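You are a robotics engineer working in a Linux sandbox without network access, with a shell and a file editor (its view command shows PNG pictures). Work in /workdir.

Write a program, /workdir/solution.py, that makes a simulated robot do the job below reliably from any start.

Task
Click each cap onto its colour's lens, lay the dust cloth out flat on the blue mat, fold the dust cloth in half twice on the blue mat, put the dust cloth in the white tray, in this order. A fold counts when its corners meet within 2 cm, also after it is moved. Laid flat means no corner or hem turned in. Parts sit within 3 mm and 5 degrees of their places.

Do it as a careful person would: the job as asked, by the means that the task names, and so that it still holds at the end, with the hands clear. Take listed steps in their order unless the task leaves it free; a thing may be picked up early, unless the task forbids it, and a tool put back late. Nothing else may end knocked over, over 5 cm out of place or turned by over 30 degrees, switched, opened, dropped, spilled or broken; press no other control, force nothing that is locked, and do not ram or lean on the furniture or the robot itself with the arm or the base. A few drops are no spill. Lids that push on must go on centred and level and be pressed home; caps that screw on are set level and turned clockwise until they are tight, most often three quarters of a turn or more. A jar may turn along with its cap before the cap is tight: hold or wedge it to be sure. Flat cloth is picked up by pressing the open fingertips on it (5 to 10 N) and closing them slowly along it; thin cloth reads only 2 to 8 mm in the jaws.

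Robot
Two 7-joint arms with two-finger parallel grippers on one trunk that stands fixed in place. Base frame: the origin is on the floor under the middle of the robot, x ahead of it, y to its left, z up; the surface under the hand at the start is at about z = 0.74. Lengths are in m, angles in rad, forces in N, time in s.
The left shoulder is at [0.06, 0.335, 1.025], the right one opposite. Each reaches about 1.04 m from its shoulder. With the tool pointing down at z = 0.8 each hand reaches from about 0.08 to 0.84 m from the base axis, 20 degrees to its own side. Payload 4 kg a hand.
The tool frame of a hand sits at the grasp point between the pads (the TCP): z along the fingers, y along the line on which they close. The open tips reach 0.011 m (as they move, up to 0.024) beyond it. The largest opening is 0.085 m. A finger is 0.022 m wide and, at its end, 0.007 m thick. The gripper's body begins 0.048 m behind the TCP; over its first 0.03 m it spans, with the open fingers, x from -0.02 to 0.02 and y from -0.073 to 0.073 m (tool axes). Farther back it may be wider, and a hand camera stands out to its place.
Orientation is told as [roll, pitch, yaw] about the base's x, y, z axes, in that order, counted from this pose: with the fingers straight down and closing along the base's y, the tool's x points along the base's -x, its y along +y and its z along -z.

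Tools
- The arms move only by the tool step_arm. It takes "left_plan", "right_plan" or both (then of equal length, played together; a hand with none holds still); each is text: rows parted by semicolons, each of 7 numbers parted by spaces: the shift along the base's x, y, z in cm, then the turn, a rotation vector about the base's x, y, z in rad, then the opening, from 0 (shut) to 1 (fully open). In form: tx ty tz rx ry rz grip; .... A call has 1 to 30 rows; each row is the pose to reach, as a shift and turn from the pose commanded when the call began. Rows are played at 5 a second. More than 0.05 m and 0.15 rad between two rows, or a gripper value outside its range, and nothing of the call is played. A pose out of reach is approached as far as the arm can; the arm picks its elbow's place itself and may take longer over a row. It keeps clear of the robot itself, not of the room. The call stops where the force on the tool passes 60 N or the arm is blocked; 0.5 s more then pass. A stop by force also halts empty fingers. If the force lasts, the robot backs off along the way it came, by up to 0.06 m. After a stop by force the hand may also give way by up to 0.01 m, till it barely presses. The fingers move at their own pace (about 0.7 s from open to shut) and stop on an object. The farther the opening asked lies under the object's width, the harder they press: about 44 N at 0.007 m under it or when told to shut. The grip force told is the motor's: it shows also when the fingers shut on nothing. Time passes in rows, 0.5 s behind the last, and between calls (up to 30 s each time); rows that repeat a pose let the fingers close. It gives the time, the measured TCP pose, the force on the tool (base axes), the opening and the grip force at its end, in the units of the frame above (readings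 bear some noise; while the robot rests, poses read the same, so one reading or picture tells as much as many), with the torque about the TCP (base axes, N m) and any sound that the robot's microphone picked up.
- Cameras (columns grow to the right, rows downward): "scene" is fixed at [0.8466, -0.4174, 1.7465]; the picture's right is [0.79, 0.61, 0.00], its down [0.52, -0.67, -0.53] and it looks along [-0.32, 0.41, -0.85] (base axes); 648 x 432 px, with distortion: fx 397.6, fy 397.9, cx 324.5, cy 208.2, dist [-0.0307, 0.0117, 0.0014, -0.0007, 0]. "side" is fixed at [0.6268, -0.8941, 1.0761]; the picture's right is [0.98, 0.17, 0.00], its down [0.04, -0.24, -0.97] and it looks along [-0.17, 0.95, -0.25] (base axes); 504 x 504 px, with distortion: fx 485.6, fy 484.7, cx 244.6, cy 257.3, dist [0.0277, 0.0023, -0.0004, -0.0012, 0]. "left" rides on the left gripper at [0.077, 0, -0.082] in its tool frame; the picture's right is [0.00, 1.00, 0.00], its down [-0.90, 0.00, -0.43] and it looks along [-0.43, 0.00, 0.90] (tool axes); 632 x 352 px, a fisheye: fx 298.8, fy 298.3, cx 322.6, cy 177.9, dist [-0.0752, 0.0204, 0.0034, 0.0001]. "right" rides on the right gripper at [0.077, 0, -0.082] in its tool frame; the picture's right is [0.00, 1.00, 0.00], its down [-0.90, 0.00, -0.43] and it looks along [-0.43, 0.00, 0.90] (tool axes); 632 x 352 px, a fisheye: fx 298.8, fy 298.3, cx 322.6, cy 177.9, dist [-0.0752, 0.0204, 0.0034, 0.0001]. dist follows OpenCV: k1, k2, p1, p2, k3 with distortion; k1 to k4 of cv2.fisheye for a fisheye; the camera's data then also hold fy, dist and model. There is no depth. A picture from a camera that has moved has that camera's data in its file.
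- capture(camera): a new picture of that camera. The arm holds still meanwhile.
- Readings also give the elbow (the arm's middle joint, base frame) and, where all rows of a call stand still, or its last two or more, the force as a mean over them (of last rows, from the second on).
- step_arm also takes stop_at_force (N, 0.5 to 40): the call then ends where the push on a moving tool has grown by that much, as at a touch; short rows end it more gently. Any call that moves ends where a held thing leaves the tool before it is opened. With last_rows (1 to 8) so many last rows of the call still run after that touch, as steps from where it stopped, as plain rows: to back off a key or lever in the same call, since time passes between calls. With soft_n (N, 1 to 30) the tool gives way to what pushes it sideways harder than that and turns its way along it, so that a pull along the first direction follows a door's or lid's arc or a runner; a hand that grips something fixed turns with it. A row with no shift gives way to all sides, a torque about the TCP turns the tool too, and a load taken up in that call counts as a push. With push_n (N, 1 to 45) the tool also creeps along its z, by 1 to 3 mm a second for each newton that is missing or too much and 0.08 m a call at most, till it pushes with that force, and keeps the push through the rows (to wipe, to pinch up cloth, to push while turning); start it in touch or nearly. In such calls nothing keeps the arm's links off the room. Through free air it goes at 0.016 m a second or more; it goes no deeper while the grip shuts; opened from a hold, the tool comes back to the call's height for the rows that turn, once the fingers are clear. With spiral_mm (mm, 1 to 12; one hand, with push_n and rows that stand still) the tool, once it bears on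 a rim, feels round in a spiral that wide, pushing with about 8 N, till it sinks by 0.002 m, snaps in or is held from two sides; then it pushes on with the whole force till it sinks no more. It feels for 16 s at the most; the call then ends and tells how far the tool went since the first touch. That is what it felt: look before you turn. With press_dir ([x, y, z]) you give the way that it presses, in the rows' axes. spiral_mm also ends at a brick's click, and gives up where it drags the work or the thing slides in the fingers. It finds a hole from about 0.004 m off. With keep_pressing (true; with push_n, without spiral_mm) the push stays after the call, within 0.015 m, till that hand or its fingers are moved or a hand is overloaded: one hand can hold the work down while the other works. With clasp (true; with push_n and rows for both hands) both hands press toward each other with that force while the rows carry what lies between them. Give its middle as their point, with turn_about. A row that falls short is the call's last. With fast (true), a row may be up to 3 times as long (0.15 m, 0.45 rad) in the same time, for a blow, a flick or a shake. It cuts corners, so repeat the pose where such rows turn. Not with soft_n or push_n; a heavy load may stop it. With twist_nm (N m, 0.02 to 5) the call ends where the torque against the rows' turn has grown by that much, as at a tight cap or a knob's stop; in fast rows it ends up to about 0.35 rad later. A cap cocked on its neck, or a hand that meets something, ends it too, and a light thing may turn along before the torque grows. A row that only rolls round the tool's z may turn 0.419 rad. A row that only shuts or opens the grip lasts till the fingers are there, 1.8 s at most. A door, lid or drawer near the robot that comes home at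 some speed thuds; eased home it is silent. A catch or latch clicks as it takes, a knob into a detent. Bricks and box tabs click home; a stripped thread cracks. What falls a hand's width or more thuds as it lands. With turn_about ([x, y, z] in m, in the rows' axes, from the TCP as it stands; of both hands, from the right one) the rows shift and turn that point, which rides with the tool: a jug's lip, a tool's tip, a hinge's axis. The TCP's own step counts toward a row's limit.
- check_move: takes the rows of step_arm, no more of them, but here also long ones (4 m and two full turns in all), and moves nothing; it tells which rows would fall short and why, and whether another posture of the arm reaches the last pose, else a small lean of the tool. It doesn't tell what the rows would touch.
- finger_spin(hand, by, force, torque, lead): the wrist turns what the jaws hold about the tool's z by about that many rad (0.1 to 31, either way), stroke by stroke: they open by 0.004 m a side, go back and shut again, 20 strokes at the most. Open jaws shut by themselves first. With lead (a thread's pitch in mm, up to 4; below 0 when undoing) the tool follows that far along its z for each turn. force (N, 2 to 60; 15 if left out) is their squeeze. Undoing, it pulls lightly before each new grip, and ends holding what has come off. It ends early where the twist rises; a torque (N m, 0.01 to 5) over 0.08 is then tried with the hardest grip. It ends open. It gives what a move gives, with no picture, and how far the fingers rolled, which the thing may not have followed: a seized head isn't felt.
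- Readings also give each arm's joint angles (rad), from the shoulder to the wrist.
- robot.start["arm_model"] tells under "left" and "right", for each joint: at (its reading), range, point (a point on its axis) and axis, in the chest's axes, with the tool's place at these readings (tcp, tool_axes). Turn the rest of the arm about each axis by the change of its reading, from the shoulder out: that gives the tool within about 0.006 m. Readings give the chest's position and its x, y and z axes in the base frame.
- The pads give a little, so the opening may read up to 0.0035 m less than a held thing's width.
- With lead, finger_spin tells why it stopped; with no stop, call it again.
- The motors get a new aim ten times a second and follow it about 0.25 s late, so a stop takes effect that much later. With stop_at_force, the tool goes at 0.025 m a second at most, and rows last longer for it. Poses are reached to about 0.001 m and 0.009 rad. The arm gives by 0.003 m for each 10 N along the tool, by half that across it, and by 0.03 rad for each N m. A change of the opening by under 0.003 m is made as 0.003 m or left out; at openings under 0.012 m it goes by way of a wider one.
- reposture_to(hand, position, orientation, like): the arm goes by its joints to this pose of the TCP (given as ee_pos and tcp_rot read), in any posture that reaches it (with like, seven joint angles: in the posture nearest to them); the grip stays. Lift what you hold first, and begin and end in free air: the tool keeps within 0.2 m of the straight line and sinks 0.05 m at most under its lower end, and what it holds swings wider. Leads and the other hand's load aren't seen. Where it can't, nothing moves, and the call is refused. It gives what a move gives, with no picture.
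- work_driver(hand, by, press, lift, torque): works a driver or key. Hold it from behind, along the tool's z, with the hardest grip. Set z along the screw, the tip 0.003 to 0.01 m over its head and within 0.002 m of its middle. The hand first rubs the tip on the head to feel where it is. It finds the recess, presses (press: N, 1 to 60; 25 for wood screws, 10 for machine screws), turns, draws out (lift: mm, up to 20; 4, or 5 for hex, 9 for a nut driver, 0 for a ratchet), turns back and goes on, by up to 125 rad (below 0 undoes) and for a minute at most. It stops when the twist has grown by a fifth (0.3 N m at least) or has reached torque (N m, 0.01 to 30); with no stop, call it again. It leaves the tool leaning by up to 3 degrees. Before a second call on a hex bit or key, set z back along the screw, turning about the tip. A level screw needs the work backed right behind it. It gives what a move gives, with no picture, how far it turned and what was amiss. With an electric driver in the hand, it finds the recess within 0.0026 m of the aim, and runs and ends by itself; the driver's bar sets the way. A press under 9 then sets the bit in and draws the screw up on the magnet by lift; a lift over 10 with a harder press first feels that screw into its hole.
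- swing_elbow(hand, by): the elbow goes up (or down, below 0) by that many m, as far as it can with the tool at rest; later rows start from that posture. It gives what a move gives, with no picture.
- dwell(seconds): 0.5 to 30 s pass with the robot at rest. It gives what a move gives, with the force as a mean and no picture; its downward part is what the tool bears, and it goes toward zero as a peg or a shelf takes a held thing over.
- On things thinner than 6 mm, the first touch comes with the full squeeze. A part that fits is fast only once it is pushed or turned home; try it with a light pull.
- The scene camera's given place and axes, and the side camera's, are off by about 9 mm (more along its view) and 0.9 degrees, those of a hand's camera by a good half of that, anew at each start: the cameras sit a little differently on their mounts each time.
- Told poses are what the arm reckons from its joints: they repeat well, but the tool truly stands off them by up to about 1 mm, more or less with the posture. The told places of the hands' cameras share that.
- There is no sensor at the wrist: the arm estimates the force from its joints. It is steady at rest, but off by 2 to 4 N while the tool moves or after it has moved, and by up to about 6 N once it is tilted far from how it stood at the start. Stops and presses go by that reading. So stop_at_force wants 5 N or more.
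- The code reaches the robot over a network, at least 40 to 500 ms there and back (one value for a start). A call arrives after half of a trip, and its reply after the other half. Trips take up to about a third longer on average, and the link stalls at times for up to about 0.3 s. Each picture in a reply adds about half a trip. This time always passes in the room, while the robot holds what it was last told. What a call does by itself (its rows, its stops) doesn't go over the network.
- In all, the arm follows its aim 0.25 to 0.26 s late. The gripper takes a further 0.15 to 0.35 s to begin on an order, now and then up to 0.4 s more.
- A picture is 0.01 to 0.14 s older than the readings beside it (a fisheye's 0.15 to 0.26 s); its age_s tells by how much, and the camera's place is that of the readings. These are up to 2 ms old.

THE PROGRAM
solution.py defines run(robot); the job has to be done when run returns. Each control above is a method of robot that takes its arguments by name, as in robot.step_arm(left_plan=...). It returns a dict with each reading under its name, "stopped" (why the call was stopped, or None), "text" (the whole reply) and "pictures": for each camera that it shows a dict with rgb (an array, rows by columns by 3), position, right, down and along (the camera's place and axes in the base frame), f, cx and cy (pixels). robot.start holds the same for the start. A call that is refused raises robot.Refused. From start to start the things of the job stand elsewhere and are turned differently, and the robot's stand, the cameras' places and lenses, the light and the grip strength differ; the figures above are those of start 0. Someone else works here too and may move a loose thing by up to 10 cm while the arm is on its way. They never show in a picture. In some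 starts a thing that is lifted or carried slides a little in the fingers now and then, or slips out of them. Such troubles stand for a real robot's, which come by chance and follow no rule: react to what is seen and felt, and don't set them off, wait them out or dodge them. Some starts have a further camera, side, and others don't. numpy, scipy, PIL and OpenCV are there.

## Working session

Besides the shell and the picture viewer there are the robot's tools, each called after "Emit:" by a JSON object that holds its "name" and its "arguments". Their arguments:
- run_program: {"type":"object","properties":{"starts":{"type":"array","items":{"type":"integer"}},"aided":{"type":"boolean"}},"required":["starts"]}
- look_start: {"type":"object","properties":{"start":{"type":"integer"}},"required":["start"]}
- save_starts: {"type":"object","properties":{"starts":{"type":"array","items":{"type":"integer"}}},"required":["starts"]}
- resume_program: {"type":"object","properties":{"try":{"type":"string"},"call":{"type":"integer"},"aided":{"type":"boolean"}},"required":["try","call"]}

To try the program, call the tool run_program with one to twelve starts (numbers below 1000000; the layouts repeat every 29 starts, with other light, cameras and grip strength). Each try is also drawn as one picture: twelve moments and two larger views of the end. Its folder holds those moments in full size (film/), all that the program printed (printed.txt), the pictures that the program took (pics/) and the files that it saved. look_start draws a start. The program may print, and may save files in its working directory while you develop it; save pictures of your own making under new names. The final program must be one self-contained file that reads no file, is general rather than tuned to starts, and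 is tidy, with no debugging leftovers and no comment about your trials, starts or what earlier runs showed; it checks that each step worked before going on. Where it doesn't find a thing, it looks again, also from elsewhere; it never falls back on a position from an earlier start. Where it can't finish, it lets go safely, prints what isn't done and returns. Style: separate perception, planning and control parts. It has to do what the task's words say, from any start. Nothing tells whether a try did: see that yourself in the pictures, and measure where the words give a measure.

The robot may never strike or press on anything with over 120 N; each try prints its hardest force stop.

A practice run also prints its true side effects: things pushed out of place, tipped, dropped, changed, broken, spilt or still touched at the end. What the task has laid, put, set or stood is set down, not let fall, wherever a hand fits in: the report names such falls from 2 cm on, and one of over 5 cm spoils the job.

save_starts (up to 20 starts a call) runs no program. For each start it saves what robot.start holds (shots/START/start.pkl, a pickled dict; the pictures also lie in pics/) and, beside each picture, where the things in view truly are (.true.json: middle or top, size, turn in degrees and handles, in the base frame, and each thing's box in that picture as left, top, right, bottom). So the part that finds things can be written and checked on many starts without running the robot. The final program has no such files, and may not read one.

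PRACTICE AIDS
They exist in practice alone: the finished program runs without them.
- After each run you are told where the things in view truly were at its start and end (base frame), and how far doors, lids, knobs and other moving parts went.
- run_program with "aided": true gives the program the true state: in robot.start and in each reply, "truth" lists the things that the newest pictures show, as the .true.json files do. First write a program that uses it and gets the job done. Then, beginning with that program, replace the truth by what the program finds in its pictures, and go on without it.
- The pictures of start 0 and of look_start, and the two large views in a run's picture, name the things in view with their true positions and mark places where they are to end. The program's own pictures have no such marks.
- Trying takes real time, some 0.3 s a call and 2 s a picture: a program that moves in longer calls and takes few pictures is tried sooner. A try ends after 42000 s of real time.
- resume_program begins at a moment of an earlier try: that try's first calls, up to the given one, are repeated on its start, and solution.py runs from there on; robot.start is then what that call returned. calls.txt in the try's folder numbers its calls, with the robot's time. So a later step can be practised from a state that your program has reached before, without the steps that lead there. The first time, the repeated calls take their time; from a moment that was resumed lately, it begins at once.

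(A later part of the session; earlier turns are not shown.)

```bash
cd /workdir && cat src/00_head.py src/10_see.py src/30_arms.py src/35_site.py src/90_dev.py
```

```text
"""Caps the lenses, spreads the dust cloth, folds it twice and puts it in the tray."""
import re
from collections import namedtuple
from contextlib import suppress

import cv2
import numpy as np
from scipy import ndimage
from scipy.spatial.transform import Rotation

HANDS = ("left", "right")
UP = np.array([0.0, 0.0, 1.0])
TABLE_Z = 0.74
MAT_Z = 0.742

DEBUG = {}  # DEV
Pose = namedtuple("Pose", "p R grip")


class Trouble(Exception):
    """A step did not go as planned."""


def unit(v):
    v = np.asarray(v, float)
    return v / np.linalg.norm(v)


def heading(angle):
    return np.array([np.cos(angle), np.sin(angle)])


def azimuth(v):
    return float(np.arctan2(v[1], v[0]))


def wrap(angle, period=2 * np.pi):
    return (angle + period / 2) % period - period / 2


def point(xy, z):
    return np.array([xy[0], xy[1], z], float)


def turn(vector):
    return Rotation.from_rotvec(vector).as_matrix()


def turn_between(first, second):
    return Rotation.from_matrix(second @ first.T).as_rotvec()


def fit(errors, guess, spread, tolerances):
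    """Least squares that ignores outliers; each value is expected within its spread of the guess."""
    guess, spread = np.array(guess, float), np.array(spread, float)
    values = guess.copy()
    for tolerance in tolerances:
        error = errors(values)
        slopes = np.column_stack([(errors(values + step) - error) * 100 for step in np.diag(spread) / 100])
        weighted = slopes.T * (0.1 * tolerance ** 2 / (tolerance ** 2 + error ** 2) ** 2)
        values -= spread * np.linalg.solve(weighted @ slopes + np.eye(len(values)),
                                           weighted @ error + (values - guess) / spread)
    return values


def narrowing(first, last, steps=12):
    return [*np.geomspace(first, last, steps), last, last]


# ---------------------------------------------------------------------------
# Perception: cameras
# ---------------------------------------------------------------------------

# Hue range in degrees, least saturation, least brightness, and the RGB weights that bring it out.
PAINTS = {
    "purple": (250, 310, 0.16, 0.2, (0, -1, 1)),
    "red": (340, 372, 0.25, 0.25, (1, -1.3, 0.3)),
    "yellow": (43, 72, 0.36, 0.4, (0, 1, -1)),
    "green": (100, 170, 0.18, 0.15, (-1, 1, 0)),
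    "blue": (205, 235, 0.44, 0.3, (-1, 0, 1)),
    "mat": (195, 245, 0.14, 0.15, (-1, 0, 1)),
    "table": (26, 100, 0.03, 0.42, (1, 0, -1)),
    "cloth": (-10, 48, 0.46, 0.2, (1, -0.2, -0.8)),
    "warm": (-25, 62, 0.18, 0.2, (1, -0.2, -0.8)),
}
CAP_COLOURS = ("purple", "red", "yellow", "green", "blue")


class View:
    """A picture and its camera, whose told place is corrected by a mount (shift and turn)."""

    def __init__(self, picture, mount):
        self.rgb = picture["rgb"]  # DEV
        self.smooth = cv2.GaussianBlur(np.float32(picture["rgb"]) / 255, (0, 0), 0.6)
        self.hsv = cv2.cvtColor(self.smooth, cv2.COLOR_RGB2HSV)
        self.mount = mount
        self.told_place = np.array(picture["position"], float)
        self.told_axes = Rotation.from_matrix(np.array([picture[k] for k in ("right", "down", "along")]).T).as_matrix()
        self.focal = np.array([picture["f"], picture.get("fy", picture["f"])])
        self.middle = np.array([picture["cx"], picture["cy"]])
        self.matrix = np.array([[self.focal[0], 0, self.middle[0]], [0, self.focal[1], self.middle[1]], [0, 0, 1]])
        self.fisheye = picture.get("model") == "fisheye"
        self.dist = np.array(picture.get("dist", [0] * 5), float)
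        value = self.hsv[..., 2]
        self.brightness = value / np.percentile(np.append(value[self.paint("table")], 0.6), 60)

    def frame(self, mount=None):
        mount = self.mount if mount is None else mount
        return self.told_place + self.told_axes @ mount[:3], self.told_axes @ turn(mount[3:])

    def bearings(self, pixels):
        """Unit rays through pixels, in the camera's own axes."""
        undistort = cv2.fisheye.undistortPoints if self.fisheye else cv2.undistortPoints
        flat = undistort(np.asarray(pixels, float).reshape(-1, 1, 2), self.matrix, self.dist).reshape(-1, 2)
        rays = np.column_stack([flat, np.ones(len(flat))])
        return rays / np.linalg.norm(rays, axis=1, keepdims=True)

    def on_level(self, bearings, z, mount=None):
        """Where rays meet the level z."""
        place, axes = self.frame(mount)
        rays = bearings @ axes.T
        return place[:2] + rays[:, :2] * ((z - place[2]) / np.minimum(rays[:, 2:], -0.02))

    def project(self, points):
        place, axes = self.frame()
        x, y, z = np.moveaxis((np.asarray(points, float) - place) @ axes, -1, 0)
        k = self.dist
        if self.fisheye:
            radius = np.maximum(np.hypot(x, y), 1e-9)
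            angle = np.minimum(np.arctan2(radius, z), 1.5)
            scale = angle * np.polyval([*k[::-1], 1], angle ** 2) / radius
            x, y = x * scale, y * scale
        else:
            x, y = x / np.maximum(z, 1e-3), y / np.maximum(z, 1e-3)
            r2 = x * x + y * y
            scale = np.polyval([k[4], k[1], k[0], 1], r2)
            x, y = (x * scale + 2 * k[2] * x * y + k[3] * (r2 + 2 * x * x),
                    y * scale + 2 * k[3] * x * y + k[2] * (r2 + 2 * y * y))
        return np.stack([x, y], -1) * self.focal + self.middle

    def paint(self, name):
        """The pixels of a named colour."""
        low, high, saturation, brightness, _ = PAINTS[name]
        hue = (self.hsv[..., 0] - low) % 360
        return (hue <= high - low) & (self.hsv[..., 1] >= saturation) & (self.hsv[..., 2] >= brightness)

    def edges(self, name):
        """The edges of a named colour, to a fraction of a pixel."""
        return edges(self.smooth @ np.float32(PAINTS[name][4]))


def edges(level, contrast=0.08):
    """Where an image passes the middle between its highs and lows nearby."""
    window = np.ones((7, 7), np.uint8)
    high, low = cv2.dilate(level, window), cv2.erode(level, window)
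    level = level - (high + low) / 2
    found = []
    for step in ((0, 1), (1, 0)):
        ahead = np.roll(level, np.negative(step), (0, 1))
        crossing = (level * ahead < 0) & (high - low > contrast) & (np.abs(level - ahead) > 0.1 * (high - low))
        rows, columns = np.nonzero(crossing[:-1, :-1])
        share = level[rows, columns] / (level[rows, columns] - ahead[rows, columns])
        found.append(np.column_stack([columns + share * step[1], rows + share * step[0]]))
    return np.vstack(found)


# ---------------------------------------------------------------------------
# Control: the arms
# ---------------------------------------------------------------------------

EMPTY_WIDTH = 0.001
USUAL_POSTURE = [0, 0.5, 0, 1.4, 0, 1.3, 0]


class Arms:
    """Plays absolute poses on the robot and keeps its newest readings."""

    def __init__(self, robot):
        self.robot = robot
        self.reading = robot.start
        self.snaps = 0
        self.mounts = {camera: np.zeros(6) for camera in robot.start["pictures"]}
        self.grip = {hand: min(1.0, robot.start[hand + "_width"] / FULL_OPENING) for hand in HANDS}

    def pose(self, hand):
        R = Rotation.from_euler("xyz", self.reading[hand + "_tcp_rot"]).as_matrix() @ TOOL_DOWN
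        return Pose(np.array(self.reading[hand + "_ee_pos"], float), R, self.grip[hand])

    def width(self, hand):
        return self.reading[hand + "_width"]

    def force(self, hand):  # DEV
        return np.array(self.reading[hand + "_force"], float)  # DEV
  # DEV
    def note(self, reading):
        self.reading = reading
        self.snaps += any(line.startswith("heard") and ("snap" in line or "click" in line)
                          for line in reading["text"].splitlines())
        return reading

    def holds(self, hand):
        return self.grip[hand] == 0 and self.width(hand) > EMPTY_WIDTH

    def send(self, rows, options):
        plans = {}
        for hand, poses in rows.items():
            now = self.pose(hand)
            plans[hand + "_plan"] = "; ".join(
                " ".join("%.4f" % value for value in [*(100 * (pose.p - now.p)), *turn_between(now.R, pose.R), pose.grip])
                for pose in poses)
        try:
            self.note(self.robot.step_arm(**plans, **options))
        except self.robot.Refused as refusal:
            raise Trouble(f"a move was refused: {refusal}") from refusal
        log_step(self, rows, options)  # DEV
        return self.reading["stopped"] or ""

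    def play(self, rows, **options):
        """Plays rows of poses, a list for each hand, to their end or to a touch that the options wait for."""
        count = max(len(poses) for poses in rows.values())
        rows = {hand: poses + poses[-1:] * (count - len(poses)) for hand, poses in rows.items()}
        gaps = [hand_gap(*(rows[hand][k] if hand in rows else self.pose(hand) for hand in HANDS)) for k in range(count)]
        if min(gaps) < min(0, hand_gap(*map(self.pose, HANDS)) - 0.002):
            raise Trouble("the hands would meet")
        first = 0
        while True:
            part = {hand: poses[first:first + 30] for hand, poses in rows.items()}
            stopped = self.send(part, options)
            last_row = re.search(r"in row (\d+)", stopped)
            played = int(last_row[1]) if last_row else min(30, count - first)
            self.grip.update({hand: poses[played - 1].grip for hand, poses in part.items()})
            missed = max(np.linalg.norm(self.pose(hand).p - poses[played - 1].p) for hand, poses in part.items())
            if "blocked" in stopped or "its limit" in stopped or "out of reach" in self.reading["text"] and missed > 0.008:
                raise Trouble("an arm could not go on")
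            if first + played == count or stopped and "left the tool" not in stopped:
                return
            first += max(played - 1, 1)

    def follow(self, ways, step=0.045, **options):
        """Moves through waypoints, each a dict of poses by hand. A shut hand opens before it moves on."""
        now = {hand: self.pose(hand) for way in ways for hand in way}
        rows = {hand: [] for hand in now}
        for way in ways:
            goal = {**now, **{hand: reachable(hand, pose) for hand, pose in way.items()}}
            opens = any(now[hand].grip == 0 < goal[hand].grip for hand in now)
            count = max(rows_between(now[hand], goal[hand], step) for hand in now)
            for hand in now:
                rows[hand] += [now[hand]._replace(grip=goal[hand].grip)] * opens
                rows[hand] += [between(now[hand], goal[hand], k / count) for k in range(1, count + 1)]
            now = goal
        self.play(rows, **options)

    def winding(self, hand):
        model = self.robot.start["arm_model"][hand]
        return np.pi + np.sign(np.dot(model["axis"][6], model["tool_axes"][2])) * self.reading[hand + "_joint angles"][6]

    def travel(self, goals, **options):
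        """Moves through free air, rolling each wrist the way round that keeps it off its stop."""
        goals, rolls = {hand: reachable(hand, goal) for hand, goal in goals.items()}, {}
        for hand, goal in goals.items():
            shortest = swing_and_roll(self.pose(hand).R, goal.R)[1]
            wound, wanted = self.winding(hand), winding(hand, goal)
            rolls[hand] = wanted - wound + wrap(shortest - wanted + wound)
            if abs(wrap(wanted)) < WRIST_SLACK and -WRIST_SLACK < wound + shortest < 2 * np.pi + 2 * WRIST_SLACK:
                rolls[hand] = shortest
        count = max(rows_between(self.pose(hand), goal, 0.045, rolls[hand]) for hand, goal in goals.items())
        self.play({hand: [between(self.pose(hand), goal, k / count, rolls[hand]) for k in range(1, count + 1)]
                   for hand, goal in goals.items()}, **options)

    def straighten(self, hand, goal):
        """Goes to a pose by the joints, so that shoulder and wrist end up bent the usual way round, far from their ends."""
        angles = Rotation.from_matrix(goal.R @ TOOL_DOWN).as_euler("xyz")
        try:
            self.note(self.robot.reposture_to(hand=hand, position=goal.p.tolist(), orientation=angles.tolist(), like=USUAL_POSTURE))
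        except self.robot.Refused:
            log("straighten refused")  # DEV
            self.travel({hand: goal})
        log("straighten", self.reading["time_s"], str(self.reading[hand + "_joint angles"]))  # DEV

    def look(self, *cameras):
        """Pictures taken once the arms have come to rest."""
        self.note(self.robot.dwell(seconds=0.5))
        return [View(self.robot.capture(camera=camera)["pictures"][camera], self.mounts[camera]) for camera in cameras]

# ---------------------------------------------------------------------------
# Control: looking round
# ---------------------------------------------------------------------------

class Site:
    """The fixed things of the workplace, measured from several sides by both hand cameras."""

    def __init__(self, arms):
        self.arms = arms
        self.views = {hand: [View(arms.robot.start["pictures"][hand], arms.mounts[hand])] for hand in HANDS}
        for hand in HANDS:
            if arms.reading[hand + "_joint angles"][1] < 0:
                arms.straighten(hand, arms.pose(hand))
        self.mat = self.first_sight_of_mat()
        self.visit(survey_poses(self.mat))
        self.mats = {hand: calibrate(self.views[hand], self.mat) for hand in HANDS}
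        self.mat = Rectangle(*np.mean(list(self.mats.values()), 0))
        self.table_edge = table_front(self.views["right"], self.mats["right"]) or table_front(self.views["left"], self.mats["left"])

    def visit(self, poses):
        """Takes a picture from each pose, in the order that rolls the wrists least."""
        ordered = {hand: sorted(stops, key=lambda pose: abs(winding(hand, pose) - self.arms.winding(hand)))
                   for hand, stops in poses.items()}
        for stop in zip(*ordered.values()):
            self.arms.travel(dict(zip(ordered, stop)))
            for hand, view in zip(ordered, self.arms.look(*ordered)):
                self.views[hand].append(view)

    def first_sight_of_mat(self):
        try:
            return rough_mat([self.views[hand][0] for hand in HANDS])
        except Trouble:
            self.visit({hand: [Pose(np.array([0.5, side * 0.2, 1.1]), tool(side * 0.4), 1)]
                        for hand, side in zip(HANDS, (1, -1))})
            return rough_mat([self.views[hand][-1] for hand in HANDS])


import time as _time
_T=[_time.time()]
QUIET=[True]
def log_step(A,rows,options):
    r=A.reading; gap=min(hand_gap(*[rows[h][k] if h in rows else A.pose(h) for h in HANDS]) for k in range(len(next(iter(rows.values())))))
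    odd=['GAP %.3f'%gap]*(gap<0.015)+[l[:150] for l in r['text'].split('\n') if 'out of reach' in l or l.startswith('heard') and 'snap' not in l]
    for h in rows:
        j=r[h+'_joint angles']
        if j[1]<0.2 or abs(j[0])>1.8 or abs(j[6])>2.95: odd.append('%s joints %s'%(h,j))
    if QUIET[0] and not odd and (not r['stopped'] or 'spiral_mm' in options or 'left the tool' in r['stopped']): return
    log('  STEP t=%.1f'%r['time_s'],(r['stopped'] or '')[:110],odd or '',' | '.join('%s %s F%s w%.4f'%(h[0],r[h+'_ee_pos'],r[h+'_force'],r[h+'_width']) for h in rows))
def truth(r):
    return {t['name']:t for t in (r.get('truth') or [])}
def true_corners(A,show=True):
    c=truth(A.reading).get('dust cloth')
    if not c: return None
    k=np.array(c['own_corners'])
    if show: print('  CLOTH',c['own_corners'],c['lies_open'],c['top_z'],{f'{i}{j}':int(round(1000*np.linalg.norm(k[i]-k[j]))) for i in range(4) for j in range(i)})
    return k
def pinch(A,tg,g0=0.55,force=7,n=10,shift=None,g1=0):
    A.follow([{h:tips_at(h,xy,0.035,R,g0) for h,(xy,R) in tg.items()},{h:tips_at(h,xy,0.002,R,g0) for h,(xy,R) in tg.items()}])
    rows={}
    for h in tg:
        p=A.pose(h); s=shift[h] if shift else np.zeros(3)
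        rows[h]=[p]*2+[Pose(p.p+s*k/n,p.R,g0+(g1-g0)*k/n) for k in range(1,n+1)]+[Pose(p.p+s,p.R,g1)]
    return A.play(rows,push_n=force)
def chk(A,hand,poses):
    now=A.pose(hand)
    plan="; ".join(" ".join("%.4f"%v for v in [*(100*(p.p-now.p)),*turn_between(now.R,p.R),p.grip]) for p in poses)
    t=A.robot.check_move(**{hand+'_plan':plan})['text']
    return 'ok' if t.startswith('every') else t[26:200]
def lower_tip_at(p,R,grip):
    w=grip*FULL_OPENING; n=R[:,1]*np.sign(R[2,1])
    return Pose(np.array(p)+n*w/2-(TIP_AHEAD-0.013*grip**2)*R[:,2],R,grip)

np.set_printoptions(precision=4,suppress=True,legacy='1.25')
def _fmt(a):
    if isinstance(a,(float,np.floating)): return '%.4f'%a
    if isinstance(a,np.ndarray): return '['+' '.join('%.0f'%(1000*x) if abs(x)>0.02 else '%.1f'%(1000*x) for x in a.ravel())+']'
    if isinstance(a,(tuple,list)): return '('+' '.join(_fmt(x) for x in a)+')'
    return str(a)
_LOG=[None]
def log(*a):
    if _LOG[0] is None: _LOG[0]=open('log.txt','w')
    _LOG[0].write(' '.join(_fmt(x) for x in a)+'\n'); _LOG[0].flush()
def true_cap(A,c):
    t=truth(A.reading).get(c+' lens cap'); return t and (np.array(t['centre']),t['tilt'])
def log_cloth(A,tag):
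    c=truth(A.reading).get('dust cloth')
    if not c: return None
    k=np.array(c['own_corners']); d={f'{i}{j}':int(round(1000*np.linalg.norm(k[i]-k[j]))) for i in range(4) for j in range(i)}
    near=' '.join('%s:%d'%(a,b) for a,b in d.items() if b<100)
    log(' CLOTH',tag,'t%.0f'%A.reading['time_s'],*(k[:2] if near.count(':')>1 else k),near,'open %.2f'%c['lies_open'],'top %.3f'%c['top_z'])
    return k
def rel(A,hand,p):
    q=A.pose(hand); return (p-tips_of(q))@q.R
def rel_near(A,hand):
    k=true_corners(A,0)
    if k is None: return ''
    t=tips_of(A.pose(hand)); i=np.linalg.norm(k-t,axis=1).argmin(); return ('%s c%d w%.1f'%(hand[0],i,1000*A.width(hand)),rel(A,hand,k[i]))
def true_ends(A,hand):
    k=true_corners(A,0)
    if k is None: return ''
    t=tips_of(A.pose(hand)); i=np.argsort(np.abs(k[:,1]-t[1]))[:2]
    return [rel(A,hand,k[j]) for j in i]
def save_site(A,S):
    import pickle
    pickle.dump(dict(mounts=A.mounts,mat=tuple(S.mat),mats={h:tuple(m) for h,m in S.mats.items()},edge=S.table_edge,model=A.robot.start['arm_model']),open('site.pkl','wb'))
def load_site(robot,name):
    import pickle
    d=pickle.load(open(f'/workdir/runs/{name}/site.pkl','rb')); robot.start.setdefault('pictures',{}); robot.start['arm_model']=d['model']
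    A=Arms(robot); A.mounts=d['mounts']; S=Site.__new__(Site); S.arms=A; S.mat=Rectangle(*d['mat']); S.mats={h:Rectangle(*m) for h,m in d['mats'].items()}; S.table_edge=d['edge']
    for h in HANDS:
        if A.width(h)<0.007: A.grip[h]=0
    return A,S
def resumed(robot):
    import glob,pickle,os
    t=robot.start['time_s']; p=np.array(robot.start['left_ee_pos'])
    found=[f for f in sorted(glob.glob('/workdir/runs/*_start*/site.pkl'))[-40:] if os.path.exists(f[:-8]+'calls.txt') and any(l.split()[3]=='dwell' and abs(float(l.split()[1])-t)<0.06 for l in open(f[:-8]+'calls.txt') if len(l.split())>3)
           and abs(pickle.load(open(f,'rb'))['mat'][1]-truth(robot.start)['blue mat']['top'][1])<0.01]
    log('site',t,[f.split('/')[-2] for f in found]); A,S=load_site(robot,found[0].split('/')[-2]); save_site(A,S); return A,S
def variant(options):
    import os
    f='/workdir/exp/counter'; k=int(open(f).read()); open(f,'w').write(str(k+1)); v=options[k%len(options)]; log('VARIANT',k,v); return v
def log_stack(A,tag,lower):
    k=true_corners(A,0)
    if k is not None: log(' ',tag,*((k[:,:2]-lower.middle)@lower.axes.T))
def peek(A,hand,T,phi,elev=0.6,d=0.16):
    R=tool(phi,np.pi/2-elev-0.445); cam=np.array(T)-d*np.array([np.cos(elev)*np.cos(phi),np.cos(elev)*np.sin(phi),-np.sin(elev)])
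    g=Pose(cam-R@[0.077,0,-0.082],R,1); up=g._replace(p=g.p+0.08*UP)
    A.travel({hand:up}); A.follow([{hand:g}]); v=A.look(hand)[0]; A.follow([{hand:up}]); return v
def gaps(A,tag,ref):
    k=true_corners(A,0)
    if k is None: return
    log('  ',tag,*((k[1:,:2]-k[0,:2])@Rectangle(0,0,ref,0,0).axes.T),'max %.0f'%(1000*np.linalg.norm(k[:,None]-k[None],axis=2).max()),'w%.1f'%(1000*A.width('left')))
```

```bash
cd /workdir && cat src/16_cloth.py src/18_tray.py src/20_kin.py src/21_survey.py; cat exp/r16.py exp/a3.py
```

```text
# ---------------------------------------------------------------------------
# Perception: the cloth
# ---------------------------------------------------------------------------

CLOTH_SIZE = np.array([0.398, 0.298])
HALF_SIZE = CLOTH_SIZE / [2, 1]
QUARTER_SIZE = CLOTH_SIZE / 2 - [0, 0.005]
FOLD_PLAY = 0.013
# A corner of an outline: the azimuths of its edges, counter-clockwise ahead and behind, and how far from square it is.
Corner = namedtuple("Corner", "xy ahead behind flaw")


def cloth_and_bare(view, mat):
    """The pixels that show the cloth, and those that show what it lies on. On the mat, all that is warm is cloth."""
    rows, columns = view.hsv.shape[:2]
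    coarse = view.on_level(view.bearings(np.mgrid[2:columns:4, 2:rows:4].T), MAT_Z)
    on_mat = cv2.resize(mat.outside(coarse).reshape(-1, (columns + 1) // 4), (columns, rows)) < -0.006
    blue = view.paint("mat")
    lit = view.hsv[..., 2] > 0.7 * np.median(np.append(view.hsv[..., 2][blue & on_mat], 0.4))
    table = view.paint("table") & (view.hsv[..., 1] < 0.33) & ~on_mat
    return view.paint("cloth") | view.paint("warm") & on_mat & lit, (blue | table) & lit


def cloth_rim(view, mat):
    """The exact points where a view shows the cloth ending on what it lies on."""
    cloth, bare = cloth_and_bare(view, mat)
    pixels = view.edges("cloth")
    pixels = pixels[within(grown(cloth, 3) & grown(bare, 4), pixels)]
    return view.on_level(view.bearings(pixels), MAT_Z + 0.002) if len(pixels) else np.zeros((0, 2))


def to_middle(rim, xy, outward):
    """The way from a place near an edge of the cloth, along that edge, to its middle; None where its ends do not show."""
    axes = Rectangle(0, 0, outward, 0, 0).axes
    out, along = axes @ (rim - xy).T
    ends = [along[(np.abs(out + 0.012) < 0.016) & (way * along > 0.08)] for way in (1, -1)]
    DEBUG["ends"] = [np.median(end) for end in ends if len(end)]  # DEV
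    return axes[1] * np.mean([np.median(end) for end in ends]) if min(map(len, ends)) > 5 else None


def lower_corner(view, near, axes):
    """Where an edge of the lying cloth ends, also in a hand's shadow. The axes point inward: across the edge, and along it."""
    red, _, blue = np.moveaxis(view.smooth, -1, 0)
    warmth = (red - blue) / (red + blue + 0.05)
    pixels = edges(warmth, 0.3)
    pixels = pixels[within(grown(warmth > 0.25, 3) & grown(grown(warmth < -0.1, -1), 4), pixels)]
    rim = (view.on_level(view.bearings(pixels), MAT_Z + 0.003) - near) @ axes.T if len(pixels) else pixels
    x, y = rim[np.all(np.abs(rim - [0, 0.025]) < [0.03, 0.06], axis=1)].T
    if len(x) < 50:
        raise Trouble("the lower half is not in sight")
    inward, slope = fit(lambda values: x - values[0] - values[1] * y, [0, 0], [0.02, 0.2], narrowing(0.02, 0.001))
    end = y[np.abs(x - inward - slope * y) < 0.005].min() + 0.002
    return near + [inward + slope * end, end] @ axes


class Outline:
    """The cloth's outline from above, as some views agree on it."""

    def __init__(self, views, mat):
        self.mat = mat
        self.chart = chart = Chart(mat.middle - [0.36, 0.42], mat.middle + [0.26, 0.62], 0.002)
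        drawn = np.max([chart.draw(view, np.dstack(cloth_and_bare(view, mat)), MAT_Z) for view in views], 0)
        found = patches(grown(grown((drawn[..., 0] > 0.3) & (drawn[..., 1] < 0.8), -1), 1), 1500)
        if not found:
            raise Trouble("the cloth is not in sight")
        self.mask = ndimage.binary_fill_holes(grown(grown(found[0], 2), -2))
        self.area = self.mask.sum() * chart.cell ** 2
        self.depths = chart.cell * np.where(self.mask, ndimage.distance_transform_edt(self.mask) - 0.5,
                                            0.5 - ndimage.distance_transform_edt(~self.mask))
        cells = max(cv2.findContours(np.uint8(self.mask), cv2.RETR_EXTERNAL, cv2.CHAIN_APPROX_NONE)[0], key=len)
        self.border = evenly(chart.place(cells[:, 0, ::-1]), chart.cell)
        rim = np.vstack([cloth_rim(view, mat) for view in views])
        self.rim = rim[np.abs(self.depth(rim)) < 0.005]

    def depth(self, xy):
        """How far points lie inside the outline; below 0 outside."""
        charted = np.clip(xy, self.chart.xy[1, 1], self.chart.xy[-2, -2])
        return self.chart.read(self.depths, charted) - np.linalg.norm(xy - charted, axis=-1)

    def corners(self):
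        """The outline's points that may be corners of the cloth, in counter-clockwise order."""
        ahead, behind = (np.roll(self.border, shift, 0) - self.border for shift in (-10, 10))
        angles = (np.arctan2(*behind.T[::-1]) - np.arctan2(*ahead.T[::-1])) % (2 * np.pi)
        sharpest = (angles == ndimage.minimum_filter1d(angles, 17, mode="wrap")) & (angles < 2.25)
        found = []
        for index in np.nonzero(sharpest)[0]:
            sides = [line_through(self.border[(index + way * np.arange(3, 15)) % len(angles)]) for way in (1, -1)]
            (first, ahead, bent), (second, behind, more_bent) = sides
            share = np.linalg.lstsq(np.array([ahead, -behind]).T, second - first, rcond=None)[0][0]
            xy = first + share * ahead
            if np.linalg.norm(xy - self.border[index]) > 0.008:
                xy = self.border[index]
            skew = abs(wrap(azimuth(behind) - azimuth(ahead) - np.pi / 2))
            found.append(Corner(xy, azimuth(ahead), azimuth(behind), skew + 200 * (bent + more_bent)))
        return found

    def sheet(self, size, guess=None, beyond=0.0):
        """The rectangle of about this size that fits the part of the outline beyond some x."""
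        guess = guess or Rectangle.around(self.border)
        rim = self.rim[self.rim[:, 0] > beyond]
        return Rectangle(*fit(lambda values: Rectangle(*values).outside(rim), [*guess[:3], *size],
                              [0.02, 0.02, 0.1, 0.01, 0.01], narrowing(0.02, 0.002)))

    def corner_near(self, xy, radius, flaw=9.0):
        """The squarest corner near a place, or None."""
        near = [corner for corner in self.corners() if np.linalg.norm(corner.xy - xy) < radius and corner.flaw < flaw]
        return min(near, key=lambda corner: corner.flaw, default=None)

    def least_spans(self, corners):
        """The least length and the least width between facing points of the edges that join four corners."""
        count = len(self.border)
        ends = [np.linalg.norm(self.border - xy, axis=1).argmin() for xy in corners]
        sides = [self.border[np.int32(first + np.linspace(0.04, 0.96, 24) * ((last - first) % count)) % count]
                 for first, last in zip(ends, np.roll(ends, -1))]
        return np.array([np.linalg.norm(sides[k] - sides[k + 2][::-1], axis=1).min() for k in (1, 0)])

    def flat_corners(self):
        """The cloth's corners if it lies flat on the mat, lengthwise, with nothing turned in; else None."""
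        corners = [self.corner_near(xy, 0.025, 0.55) for xy in self.sheet(CLOTH_SIZE).corners]
        DEBUG["flat"] = ["%.2f" % k.flaw if k else "-" for k in corners]  # DEV
        if None in corners:
            return None
        corners = np.array([corner.xy for corner in corners])
        DEBUG["flat"] += [self.least_spans(corners), self.mat.outside(corners).max()]  # DEV
        flat = np.all(self.least_spans(corners) > CLOTH_SIZE - [0.008, 0.012]) and self.mat.outside(corners).max() < 0.002
        return corners if flat else None

    def fits(self, sheet, size, beyond=0.0):
        """Whether a sheet fitted to the outline has the size that it should, and nothing juts out from it."""
        off = sheet.outside(self.rim[self.rim[:, 0] > beyond])
        DEBUG["fits"] = (np.array(sheet[3:]) - size, np.percentile(off, [2, 10, 50, 90, 98]), len(off))  # DEV
        return np.all(np.abs(sheet[3:] - size) < FOLD_PLAY) and np.percentile(off, 98) < FOLD_PLAY

    def matches(self, view, xy, radius):
        """Whether a later view, also one from close by, shows the cloth round a place as it was."""
        cloth, bare = (mask[::4, ::4].ravel() for mask in cloth_and_bare(view, self.mat))
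        rays = view.bearings(np.argwhere(np.ones(view.hsv[::4, ::4, 0].shape))[:, ::-1] * 4)
        depths = [self.depth(view.on_level(rays, MAT_Z + height)) for height in (0, 0.01, 0.02, 0.03)]
        near = np.linalg.norm(view.on_level(rays, MAT_Z) - xy, axis=1) < radius
        wrong = cloth & (np.max(depths, 0) < -0.007) | bare & (depths[0] > 0.007)
        DEBUG["match"] = "%.3f" % ((wrong & near).sum() / ((cloth | bare) & near).sum())  # DEV
        return (wrong & near).sum() < 0.03 * ((cloth | bare) & near).sum()


def evenly(loop, spacing):
    """A closed line smoothed, turned counter-clockwise and evenly spaced."""
    loop = ndimage.gaussian_filter1d(loop, 1, axis=0, mode="wrap")
    if cv2.contourArea(np.float32(loop), oriented=True) < 0:
        loop = loop[::-1]
    loop = np.vstack([loop, loop[:1]])
    way = np.append(0, np.cumsum(np.linalg.norm(np.diff(loop, axis=0), axis=1)))
    return np.column_stack([np.interp(np.arange(0, way[-1], spacing), way, values) for values in loop.T])


def line_through(points):
    """The middle of some points, their direction from the first to the last, and their scatter across it."""
    middle = points.mean(0)
    _, spreads, (way, _) = np.linalg.svd(points - middle)
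    return middle, way * np.sign(way @ (points[-1] - points[0])), spreads[1] / np.sqrt(len(points))


# ---------------------------------------------------------------------------
# Perception: the tray
# ---------------------------------------------------------------------------

TRAY_SIZE = (0.265, 0.215)
TRAY_FLOOR_Z = 0.744
TRAY_RIM_Z = 0.77


def whiteness(view, mat):
    """How much less yellow than the table round the mat each pixel is; 0 for what is dark, blue or orange."""
    red, green, blue = cv2.split(view.smooth + 0.01)
    tint = np.log(2 * blue / (red + green))
    chart = Chart(mat.middle - 0.3, mat.middle + 0.3, 0.004)
    strip = (np.abs(mat.outside(chart.xy) - 0.009) < 0.004) & (chart.draw(view, view.paint("table"), TABLE_Z) > 0.99)
    if strip.sum() < 20:
        return np.zeros_like(tint)
    tint -= np.median(chart.draw(view, tint, TABLE_Z)[strip])
    return tint.clip(0) * (tint < 0.5) * (view.brightness > 0.55)


def find_tray(view, mat):
    """The white box beside the mat, and the share of its outline that the view confirms."""
    white = whiteness(view, mat)
    chart = Chart(mat.middle + [-0.28, 0.1], mat.middle + [0.28, 0.75], 0.004)
    seen = (chart.draw(view, white, TRAY_RIM_Z) > 0.1) & (mat.outside(chart.xy) > 0)
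    found = patches(grown(grown(seen, -3), 3), 0.3 * np.prod(TRAY_SIZE) / chart.cell ** 2)
    if not found:
        return None, 0
    rough = Rectangle.around(chart.xy[found[0]])
    pixels = edges(np.minimum(white, 0.25), 0.09)
    pixels = pixels[within(grown(view.paint("table") & (white < 0.06), 3), pixels)]
    rays = view.bearings(pixels)
    rays = rays[np.abs(rough.outside(view.on_level(rays, TRAY_RIM_Z))) < 0.05]
    levels = [view.on_level(rays, z) for z in np.linspace(TABLE_Z, TRAY_RIM_Z, 4)]

    def errors(guess):
        return np.min([Rectangle(*guess).outside(xy) for xy in levels], 0)

    tray = Rectangle(*fit(errors, [*rough[:3], *TRAY_SIZE], [0.03, 0.03, 0.1, 0.001, 0.001], narrowing(0.03, 0.002)))
    confirmed = levels[-1][np.abs(errors(tray)) < 0.004] - tray.middle
    sectors = np.bincount((np.arctan2(*confirmed.T) % (2 * np.pi) * 12 / np.pi).astype(int), minlength=24)
    return tray, np.mean(sectors >= 4)

# ---------------------------------------------------------------------------
# Planning: hand poses
# ---------------------------------------------------------------------------

TOOL_DOWN = np.diag([-1.0, 1.0, -1.0])
SHOULDER = {"left": np.array([0.06, 0.335, 1.025]), "right": np.array([0.06, -0.335, 1.025])}
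UPPER_ARM, FOREARM = 0.42, 0.315
WRIST_BACK = 0.309
WRIST_NEAREST, WRIST_REACH, WRIST_FARTHEST = 0.252, 0.718, 0.731
WRIST_SLACK = 0.2
TIP_AHEAD = 0.024
FINGER_HALF_WIDTH = 0.011
FULL_OPENING = 0.085
# Balls (x, y, z, radius) in the tool frame that enclose a hand, its camera and its wrist.
HAND_BALLS = np.array([
    [0, 0, 0.008, 0.016], [0, 0.035, -0.035, 0.022], [0, -0.035, -0.035, 0.022],
    [0, 0.045, -0.07, 0.022], [0, -0.045, -0.07, 0.022], [0, 0, -0.11, 0.042],
    [0, 0, -0.16, 0.042], [0, 0, -0.21, 0.042], [0, 0, -0.26, 0.046], [0, 0, -0.309, 0.058],
    [0.085, 0, -0.098, 0.024], [0.058, 0.03, -0.155, 0.025], [0.058, -0.03, -0.155, 0.025],
    [-0.04, 0, -0.11, 0.026]])


def tool(yaw, tilt=0.0):
    """Tool axes at a yaw; a positive tilt points the fingers away from the camera's side."""
    return turn(yaw * UP) @ turn([0, -tilt, 0]) @ TOOL_DOWN


def leaned(R, toward, angle):
    """The axes R leaned so that the fingers point toward an azimuth."""
    return turn(angle * np.array([np.sin(toward), -np.cos(toward), 0])) @ R


def wrist_distance(hand, tcp, R):
    return np.linalg.norm(tcp - WRIST_BACK * R[:, 2] - SHOULDER[hand])


def in_reach(hand, tips, R, limit=WRIST_REACH):
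    """R, leaned about the fingertips as little as the arm's reach demands."""
    axis = unit(np.cross(R[:, 2], tips - SHOULDER[hand]))
    for angle in np.arange(0, 1.6, 0.01) * np.sign(wrist_distance(hand, tips - TIP_AHEAD * R[:, 2], R) - 0.5):
        leaning = turn(angle * axis) @ R
        if WRIST_NEAREST <= wrist_distance(hand, tips - TIP_AHEAD * leaning[:, 2], leaning) <= limit:
            break
    return leaning


def tip_ahead(grip):
    """How far the fingertips reach beyond the TCP at an opening."""
    return TIP_AHEAD - 0.013 * grip ** 2


def tips_of(pose):
    return pose.p + TIP_AHEAD * pose.R[:, 2]


def tips_at(hand, xy, height, R, grip=0.0, floor=MAT_Z, limit=WRIST_REACH):
    """The pose with the shut fingertips over xy, their lowest edge at a height over the floor."""
    R = in_reach(hand, point(xy, floor + height), R, limit)
    edge = FINGER_HALF_WIDTH * abs(R[2, 0]) + 0.007 * abs(R[2, 1])
    return Pose(point(xy, floor + height + edge) - TIP_AHEAD * R[:, 2], R, grip)


def reachable(hand, pose):
    """A pose, leaned about the fingertips where the arm could not take it otherwise."""
    R = in_reach(hand, tips_of(pose), pose.R, WRIST_FARTHEST)
    return Pose(tips_of(pose) - TIP_AHEAD * R[:, 2], R, pose.grip)


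def balls(pose):
    return pose.p + HAND_BALLS[:, :3] @ pose.R.T


def hand_gap(first, second):
    """The clearance between two hands."""
    apart = np.linalg.norm(balls(first)[:, None] - balls(second)[None], axis=2)
    return float((apart - HAND_BALLS[:, 3, None] - HAND_BALLS[None, :, 3]).min())


def swing_and_roll(first, second):
    """The turn that aligns two tools' fingers, and the roll about the fingers that then remains."""
    axis = np.cross(first[:, 2], second[:, 2])
    swing = axis * np.arctan2(np.linalg.norm(axis), first[:, 2] @ second[:, 2]) / max(np.linalg.norm(axis), 1e-9)
    rest = (turn(swing) @ first).T @ second
    return swing, float(np.arctan2(rest[1, 0], rest[0, 0]))


def rows_between(first, second, step, roll=None):
    """How many rows a move takes, so that none goes farther than a step or turns too much."""
    swing, shortest = swing_and_roll(first.R, second.R)
    angle = np.hypot(np.linalg.norm(swing), shortest if roll is None else roll)
    return int(np.ceil(max(np.linalg.norm(second.p - first.p) / step, angle / 0.14, 1)))


def between(first, second, share, roll=None):
    swing, shortest = swing_and_roll(first.R, second.R)
    R = turn(share * swing) @ first.R @ turn(share * (shortest if roll is None else roll) * UP)
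    return Pose(first.p + share * (second.p - first.p), R, second.grip)


def winding(hand, pose):
    """How far a pose rolls the wrist from its stop (0 to 2 pi), where the camera faces the raised elbow."""
    wrist = pose.p - WRIST_BACK * pose.R[:, 2]
    way = unit(wrist - SHOULDER[hand])
    span = min(np.linalg.norm(wrist - SHOULDER[hand]), UPPER_ARM + FOREARM)
    along = (UPPER_ARM ** 2 - FOREARM ** 2 + span ** 2) / (2 * span)
    elbow = SHOULDER[hand] + along * way + np.sqrt(max(UPPER_ARM ** 2 - along ** 2, 0)) * unit(UP - way * way[2])
    return -azimuth((elbow - wrist) @ pose.R) % (2 * np.pi)


def survey_poses(mat):
    """For each hand, poses that show its side of the mat, and what stands there, from four sides."""
    front = mat.x - mat.length / 2
    stops = {"left": [(0.12, -0.05, 0.20, 0.6), (0.18, -0.05, 0.29, np.pi / 2),
                      (0.15, -0.01, 0.19, np.pi), (0.15, 0.05, 0.28, 4.5)],
             "right": [(0.16, 0.075, 0.25, -0.7), (0.20, 0.115, 0.17, -np.pi / 2),
                       (0.20, 0.035, 0.25, np.pi), (0.19, 0.035, 0.18, np.pi / 2)]}
    return {hand: [Pose(np.array([front + ahead, mat.y + side * (mat.width / 2 + out), TABLE_Z + height]), tool(yaw), 1)
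                   for ahead, out, height, yaw in stops[hand]] for hand, side in zip(HANDS, (1, -1))}


def search_poses(mat, near):
    """Poses from which the right hand looks for a lost thing: round a place first, then farther afield."""
    front = mat.x - mat.length / 2
    side = mat.y - mat.width / 2
    places = [near, near, (front + 0.2, side - 0.1), (front + 0.1, side - 0.3), (front + 0.15, side + 0.1)]
    yaws = [-np.pi / 2, np.pi / 2, np.pi, -np.pi / 2, -np.pi / 2]
    return [Pose(np.array([np.clip(x, front, front + 0.2), y, TABLE_Z + 0.24]), tool(yaw), 1) for (x, y), yaw in zip(places, yaws)]

def log_cloth(*a): pass
def nudge(W,q,force,inset=(0.018,0.018)):
    A=W.arms; k=true_corners(A,0); way=k[[0,2,3],:2].mean(0)-k[1,:2]; start=k[1,:2]+inset@q.axes
    R=tool(np.pi/2+q.yaw); a,b=(tips_at('left',xy,0.006,R) for xy in (start,start+way))
    A.travel({'left':a._replace(p=a.p+0.04*UP)}); A.follow([{'left':a}],step=0.02); gaps(A,'down',q.yaw)
    A.play({'left':[between(a,b,s) for s in (0,0,0,*np.linspace(0,1,7),1)]},push_n=force,press_dir=DOWNWARD); gaps(A,'slid',q.yaw)
    W.lift(['left'],0.04); gaps(A,'up  ',q.yaw); log('   F',force,'way',way@q.axes.T,'k0 moved',(true_corners(A,0)[0,:2]-k[0,:2])@q.axes.T)
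def run(robot):
    A,S=resumed(robot); W=ClothWork(A,S)
    try:
        q=W.overview().sheet(QUARTER_SIZE); A.travel({'right':aside_pose('right',S.mat)}); gaps(A,'start',q.yaw); f=variant([4,6])
        for _ in range(2): nudge(W,q,f)
    except Exception as t:
        import traceback; log('CRASH',traceback.format_exc()[-600:])
CLOTH_TRIES=1
def run(robot):
    try:
        A=Arms(robot); S=Site(A); save_site(A,S); W=ClothWork(A,S); DEBUG['lenient']=1
        TUNE['more'],TUNE['scale']=variant([(0.008,1.0),(0.002,1.06),(0.01,1.06)])
        log('DONE',W.finish())
    except Exception as e:
        import traceback; log('CRASH',traceback.format_exc()[-600:])
```

```bash
cd /workdir && cat dev/lib.py dev/lg.sh dev/edit.py; cat src/12_table.py
```

```text
import sys,glob,json,pickle; sys.path.insert(0,'/workdir/dev'); sys.path.insert(0,'/workdir')
from cam import load; from layouts import things; from montage import montage
for _f in sorted(glob.glob('/workdir/src/[0-8]*.py')): exec(compile(open(_f).read(),_f,'exec'))
def files(r,call):
    """pictures taken by the captures that follow this dwell call"""
    r='/workdir/runs/'+r; L=[l.split() for l in open(r+'/calls.txt') if len(l.split())>3 and l.split()[0].isdigit()]
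    caps=[int(l[0]) for l in L if l[3]=='capture']; fs=[f for f in sorted(glob.glob(r+'/pics/*.png')) if not f.split('/')[-1].startswith('000')]
    caps=caps[len(caps)-len(fs):]; out=[]; k=call+1
    while k in caps: out.append(fs[caps.index(k)]); k+=1
    return out
def views(r,call):
    d=pickle.load(open(f'/workdir/runs/{r}/site.pkl','rb'))
    return [View(load(f),d['mounts'][f.split('_')[-1][:-4]]) for f in files(r,call)],Rectangle(*d['mat'])
def dwells(r):
    return [(int(l.split()[0]),float(l.split()[1])) for l in open(f'/workdir/runs/{r}/calls.txt') if len(l.split())>3 and l.split()[3]=='dwell']
def at(r,t): return min(dwells(r),key=lambda d:abs(d[1]-t))[0]
def crop(v,xy,h,size=330,z=0.748):
    P=v.project(np.array([[xy[0]+i*h,xy[1]+j*h,z] for i in(-1,1) for j in(-1,1)])); c=v.project(np.array([xy[0],xy[1],z])); n=int(np.ptp(P,axis=0).max())
    return cv2.resize(cv2.getRectSubPix(v.rgb[:,:,::-1].copy(),(n,n),tuple(map(float,c))),(size,size),interpolation=cv2.INTER_CUBIC)
#!/bin/bash
# lg.sh run [grep-v pattern]
for d in /workdir/runs/$1_start*; do echo "== ${d##*start}"; grep -v "${2:-^$}" $d/log.txt | cut -c1-${3:-200}; done
def sub(p,pairs):
    p='/workdir/src/'+p; s=open(p).read()
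    for a,b in pairs:
        assert s.count(a)==1,(p,s.count(a),a)
        s=s.replace(a,b)
    open(p,'w').write(s)
def swap(p,first,until,new):
    """replace from the text `first` up to (not including) `until`"""
    p='/workdir/src/'+p; s=open(p).read(); assert s.count(first)==1,(s.count(first),first)
    a=s.index(first); b=s.index(until,a+1) if until else len(s); open(p,'w').write(s[:a]+new+s[b:])

class Chart:
    """A square grid over a part of the table: rows along x, columns along y."""

    def __init__(self, low, high, cell):
        self.low, self.cell = np.array(low, float), cell
        self.xy = np.stack(np.meshgrid(*(np.arange(a, b, cell) for a, b in zip(low, high)), indexing="ij"), -1)

    def draw(self, view, image, z):
        """An image of a view as it would look from straight above, were all of it at the level z."""
        pixels = view.project(np.dstack([self.xy, np.full(self.xy.shape[:2], z)])).astype(np.float32)
        return cv2.remap(image.astype(np.float32), pixels[..., 0], pixels[..., 1], cv2.INTER_LINEAR)

    def place(self, cells):
        return self.low + self.cell * np.asarray(cells, float)

    def read(self, image, xy):
        cells = np.moveaxis((np.asarray(xy, float) - self.low) / self.cell, -1, 0)
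        return ndimage.map_coordinates(image.astype(np.float32), cells.reshape(2, -1), order=1).reshape(cells.shape[1:])


def grown(mask, pixels):
    size = 2 * abs(pixels) + 1
    change = cv2.dilate if pixels > 0 else cv2.erode
    return change(mask.astype(np.uint8), cv2.getStructuringElement(cv2.MORPH_ELLIPSE, (size, size))) > 0


def patches(mask, least=1):
    """The connected parts of a mask, the largest first."""
    count, labels, stats, _ = cv2.connectedComponentsWithStats(mask.astype(np.uint8))
    sizes = stats[1:, cv2.CC_STAT_AREA]
    return [labels == k + 1 for k in np.argsort(-sizes) if sizes[k] >= least]


def within(mask, pixels):
    columns, rows = np.round(pixels).astype(int).T
    return mask[rows.clip(0, mask.shape[0] - 1), columns.clip(0, mask.shape[1] - 1)]


# ---------------------------------------------------------------------------
# Perception: the mat and the cameras' mounts
# ---------------------------------------------------------------------------

class Rectangle(namedtuple("Rectangle", "x y yaw length width")):
    @property
    def middle(self):
        return np.array([self.x, self.y])

    @property
    def axes(self):
        return np.array([heading(self.yaw), heading(self.yaw + np.pi / 2)])

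    @property
    def corners(self):
        signs = np.array([[-1, -1], [1, -1], [1, 1], [-1, 1]])
        return self.middle + (signs * [self.length / 2, self.width / 2]) @ self.axes

    def outside(self, xy):
        """How far points lie outside it; below 0 inside."""
        return (np.abs((xy - self.middle) @ self.axes.T) - [self.length / 2, self.width / 2]).max(-1)

    @classmethod
    def around(cls, xy):
        """The smallest one round some points, with its length along the side nearest to x."""
        middle, size, degrees = cv2.minAreaRect(np.float32(xy) * 1000)
        quarters = round(degrees / 90)
        length, width = size[::-1] if quarters % 2 else size
        return cls(middle[0] / 1000, middle[1] / 1000, np.radians(degrees - 90 * quarters), length / 1000, width / 1000)


def rough_mat(views):
    """The largest area of the mat's colour that the views show on the table."""
    chart = Chart((0.3, -0.9), (1.1, 0.9), 0.005)
    seen = np.max([chart.draw(view, grown(view.paint("mat"), -1), MAT_Z) for view in views], 0) > 0.5
    found = patches(grown(grown(seen, -3), 3), 2000)
    if not found:
        raise Trouble("the blue mat is not in sight")
    return Rectangle.around(chart.xy[found[0]])


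def mat_border(view, mat):
    """Rays to where the mat meets the bare table."""
    pixels = view.edges("mat")
    beside_table = grown(grown(view.paint("table"), -1), 4) & ~grown(grown(view.paint("cloth"), -1), 5)
    pixels = pixels[within(grown(grown(view.paint("mat"), -2), 5) & beside_table, pixels)]
    rays = view.bearings(pixels)
    xy = view.on_level(rays, MAT_Z)
    place = view.frame()[0]
    steep = np.linalg.norm(xy - place[:2], axis=1) < 1.4 * (place[2] - MAT_Z)
    return rays[steep & (np.abs(mat.outside(xy)) < 0.04)][::2]


def calibrate(views, mat, doubt=0.01):
    """Fits one camera's mount so that all its views agree on a mat, known to within some doubt; gives the mat."""
    borders = [mat_border(view, mat) for view in views]

    def errors(guess):
        mount, shape = guess[:6], Rectangle(*guess[6:])
        gaps = [np.minimum(*(shape.outside(view.on_level(rays, z, mount)) for z in (TABLE_Z, MAT_Z)))
                for view, rays in zip(views, borders)]
        return np.concatenate(gaps)

    spread = [0.005, 0.005, 0.008] + [0.009] * 3 + [doubt * share for share in (1, 1, 2, 1.5, 1.5)]
    guess = fit(errors, [0] * 6 + list(mat), spread, narrowing(0.02, 0.001))
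    views[0].mount[:] = guess[:6]
    DEBUG.update(cal=np.median(np.abs(errors(guess))), n=[len(b) for b in borders])  # DEV
    return Rectangle(*guess[6:])



def table_front(views, mat):
    """The x of the table's front edge: where the colour next changes on the way from the mat to the robot."""
    front = mat.x - mat.length / 2
    chart = Chart((front - 0.07, mat.y - mat.width / 2), (front - 0.003, mat.y + mat.width / 2), 0.001)
    change = 0
    for view in views:
        place = view.frame()[0]
        if abs(place[0] - front) < place[2] - TABLE_Z:
            seen = chart.draw(view, view.smooth, TABLE_Z)
            on_table = (chart.draw(view, view.paint("table"), TABLE_Z)[-5:] > 0.99).all(0) & seen.any(2).all(0)
            steps = np.linalg.norm(ndimage.gaussian_filter1d(seen, 1, axis=0, order=1), axis=2)
            change = change + np.minimum(steps[:, on_table], 0.02).sum(1)
    DEBUG["front"] = change  # DEV
    return chart.low[0] + chart.cell * np.argmax(change[:-4]) if np.max(change) > 1 else None
```

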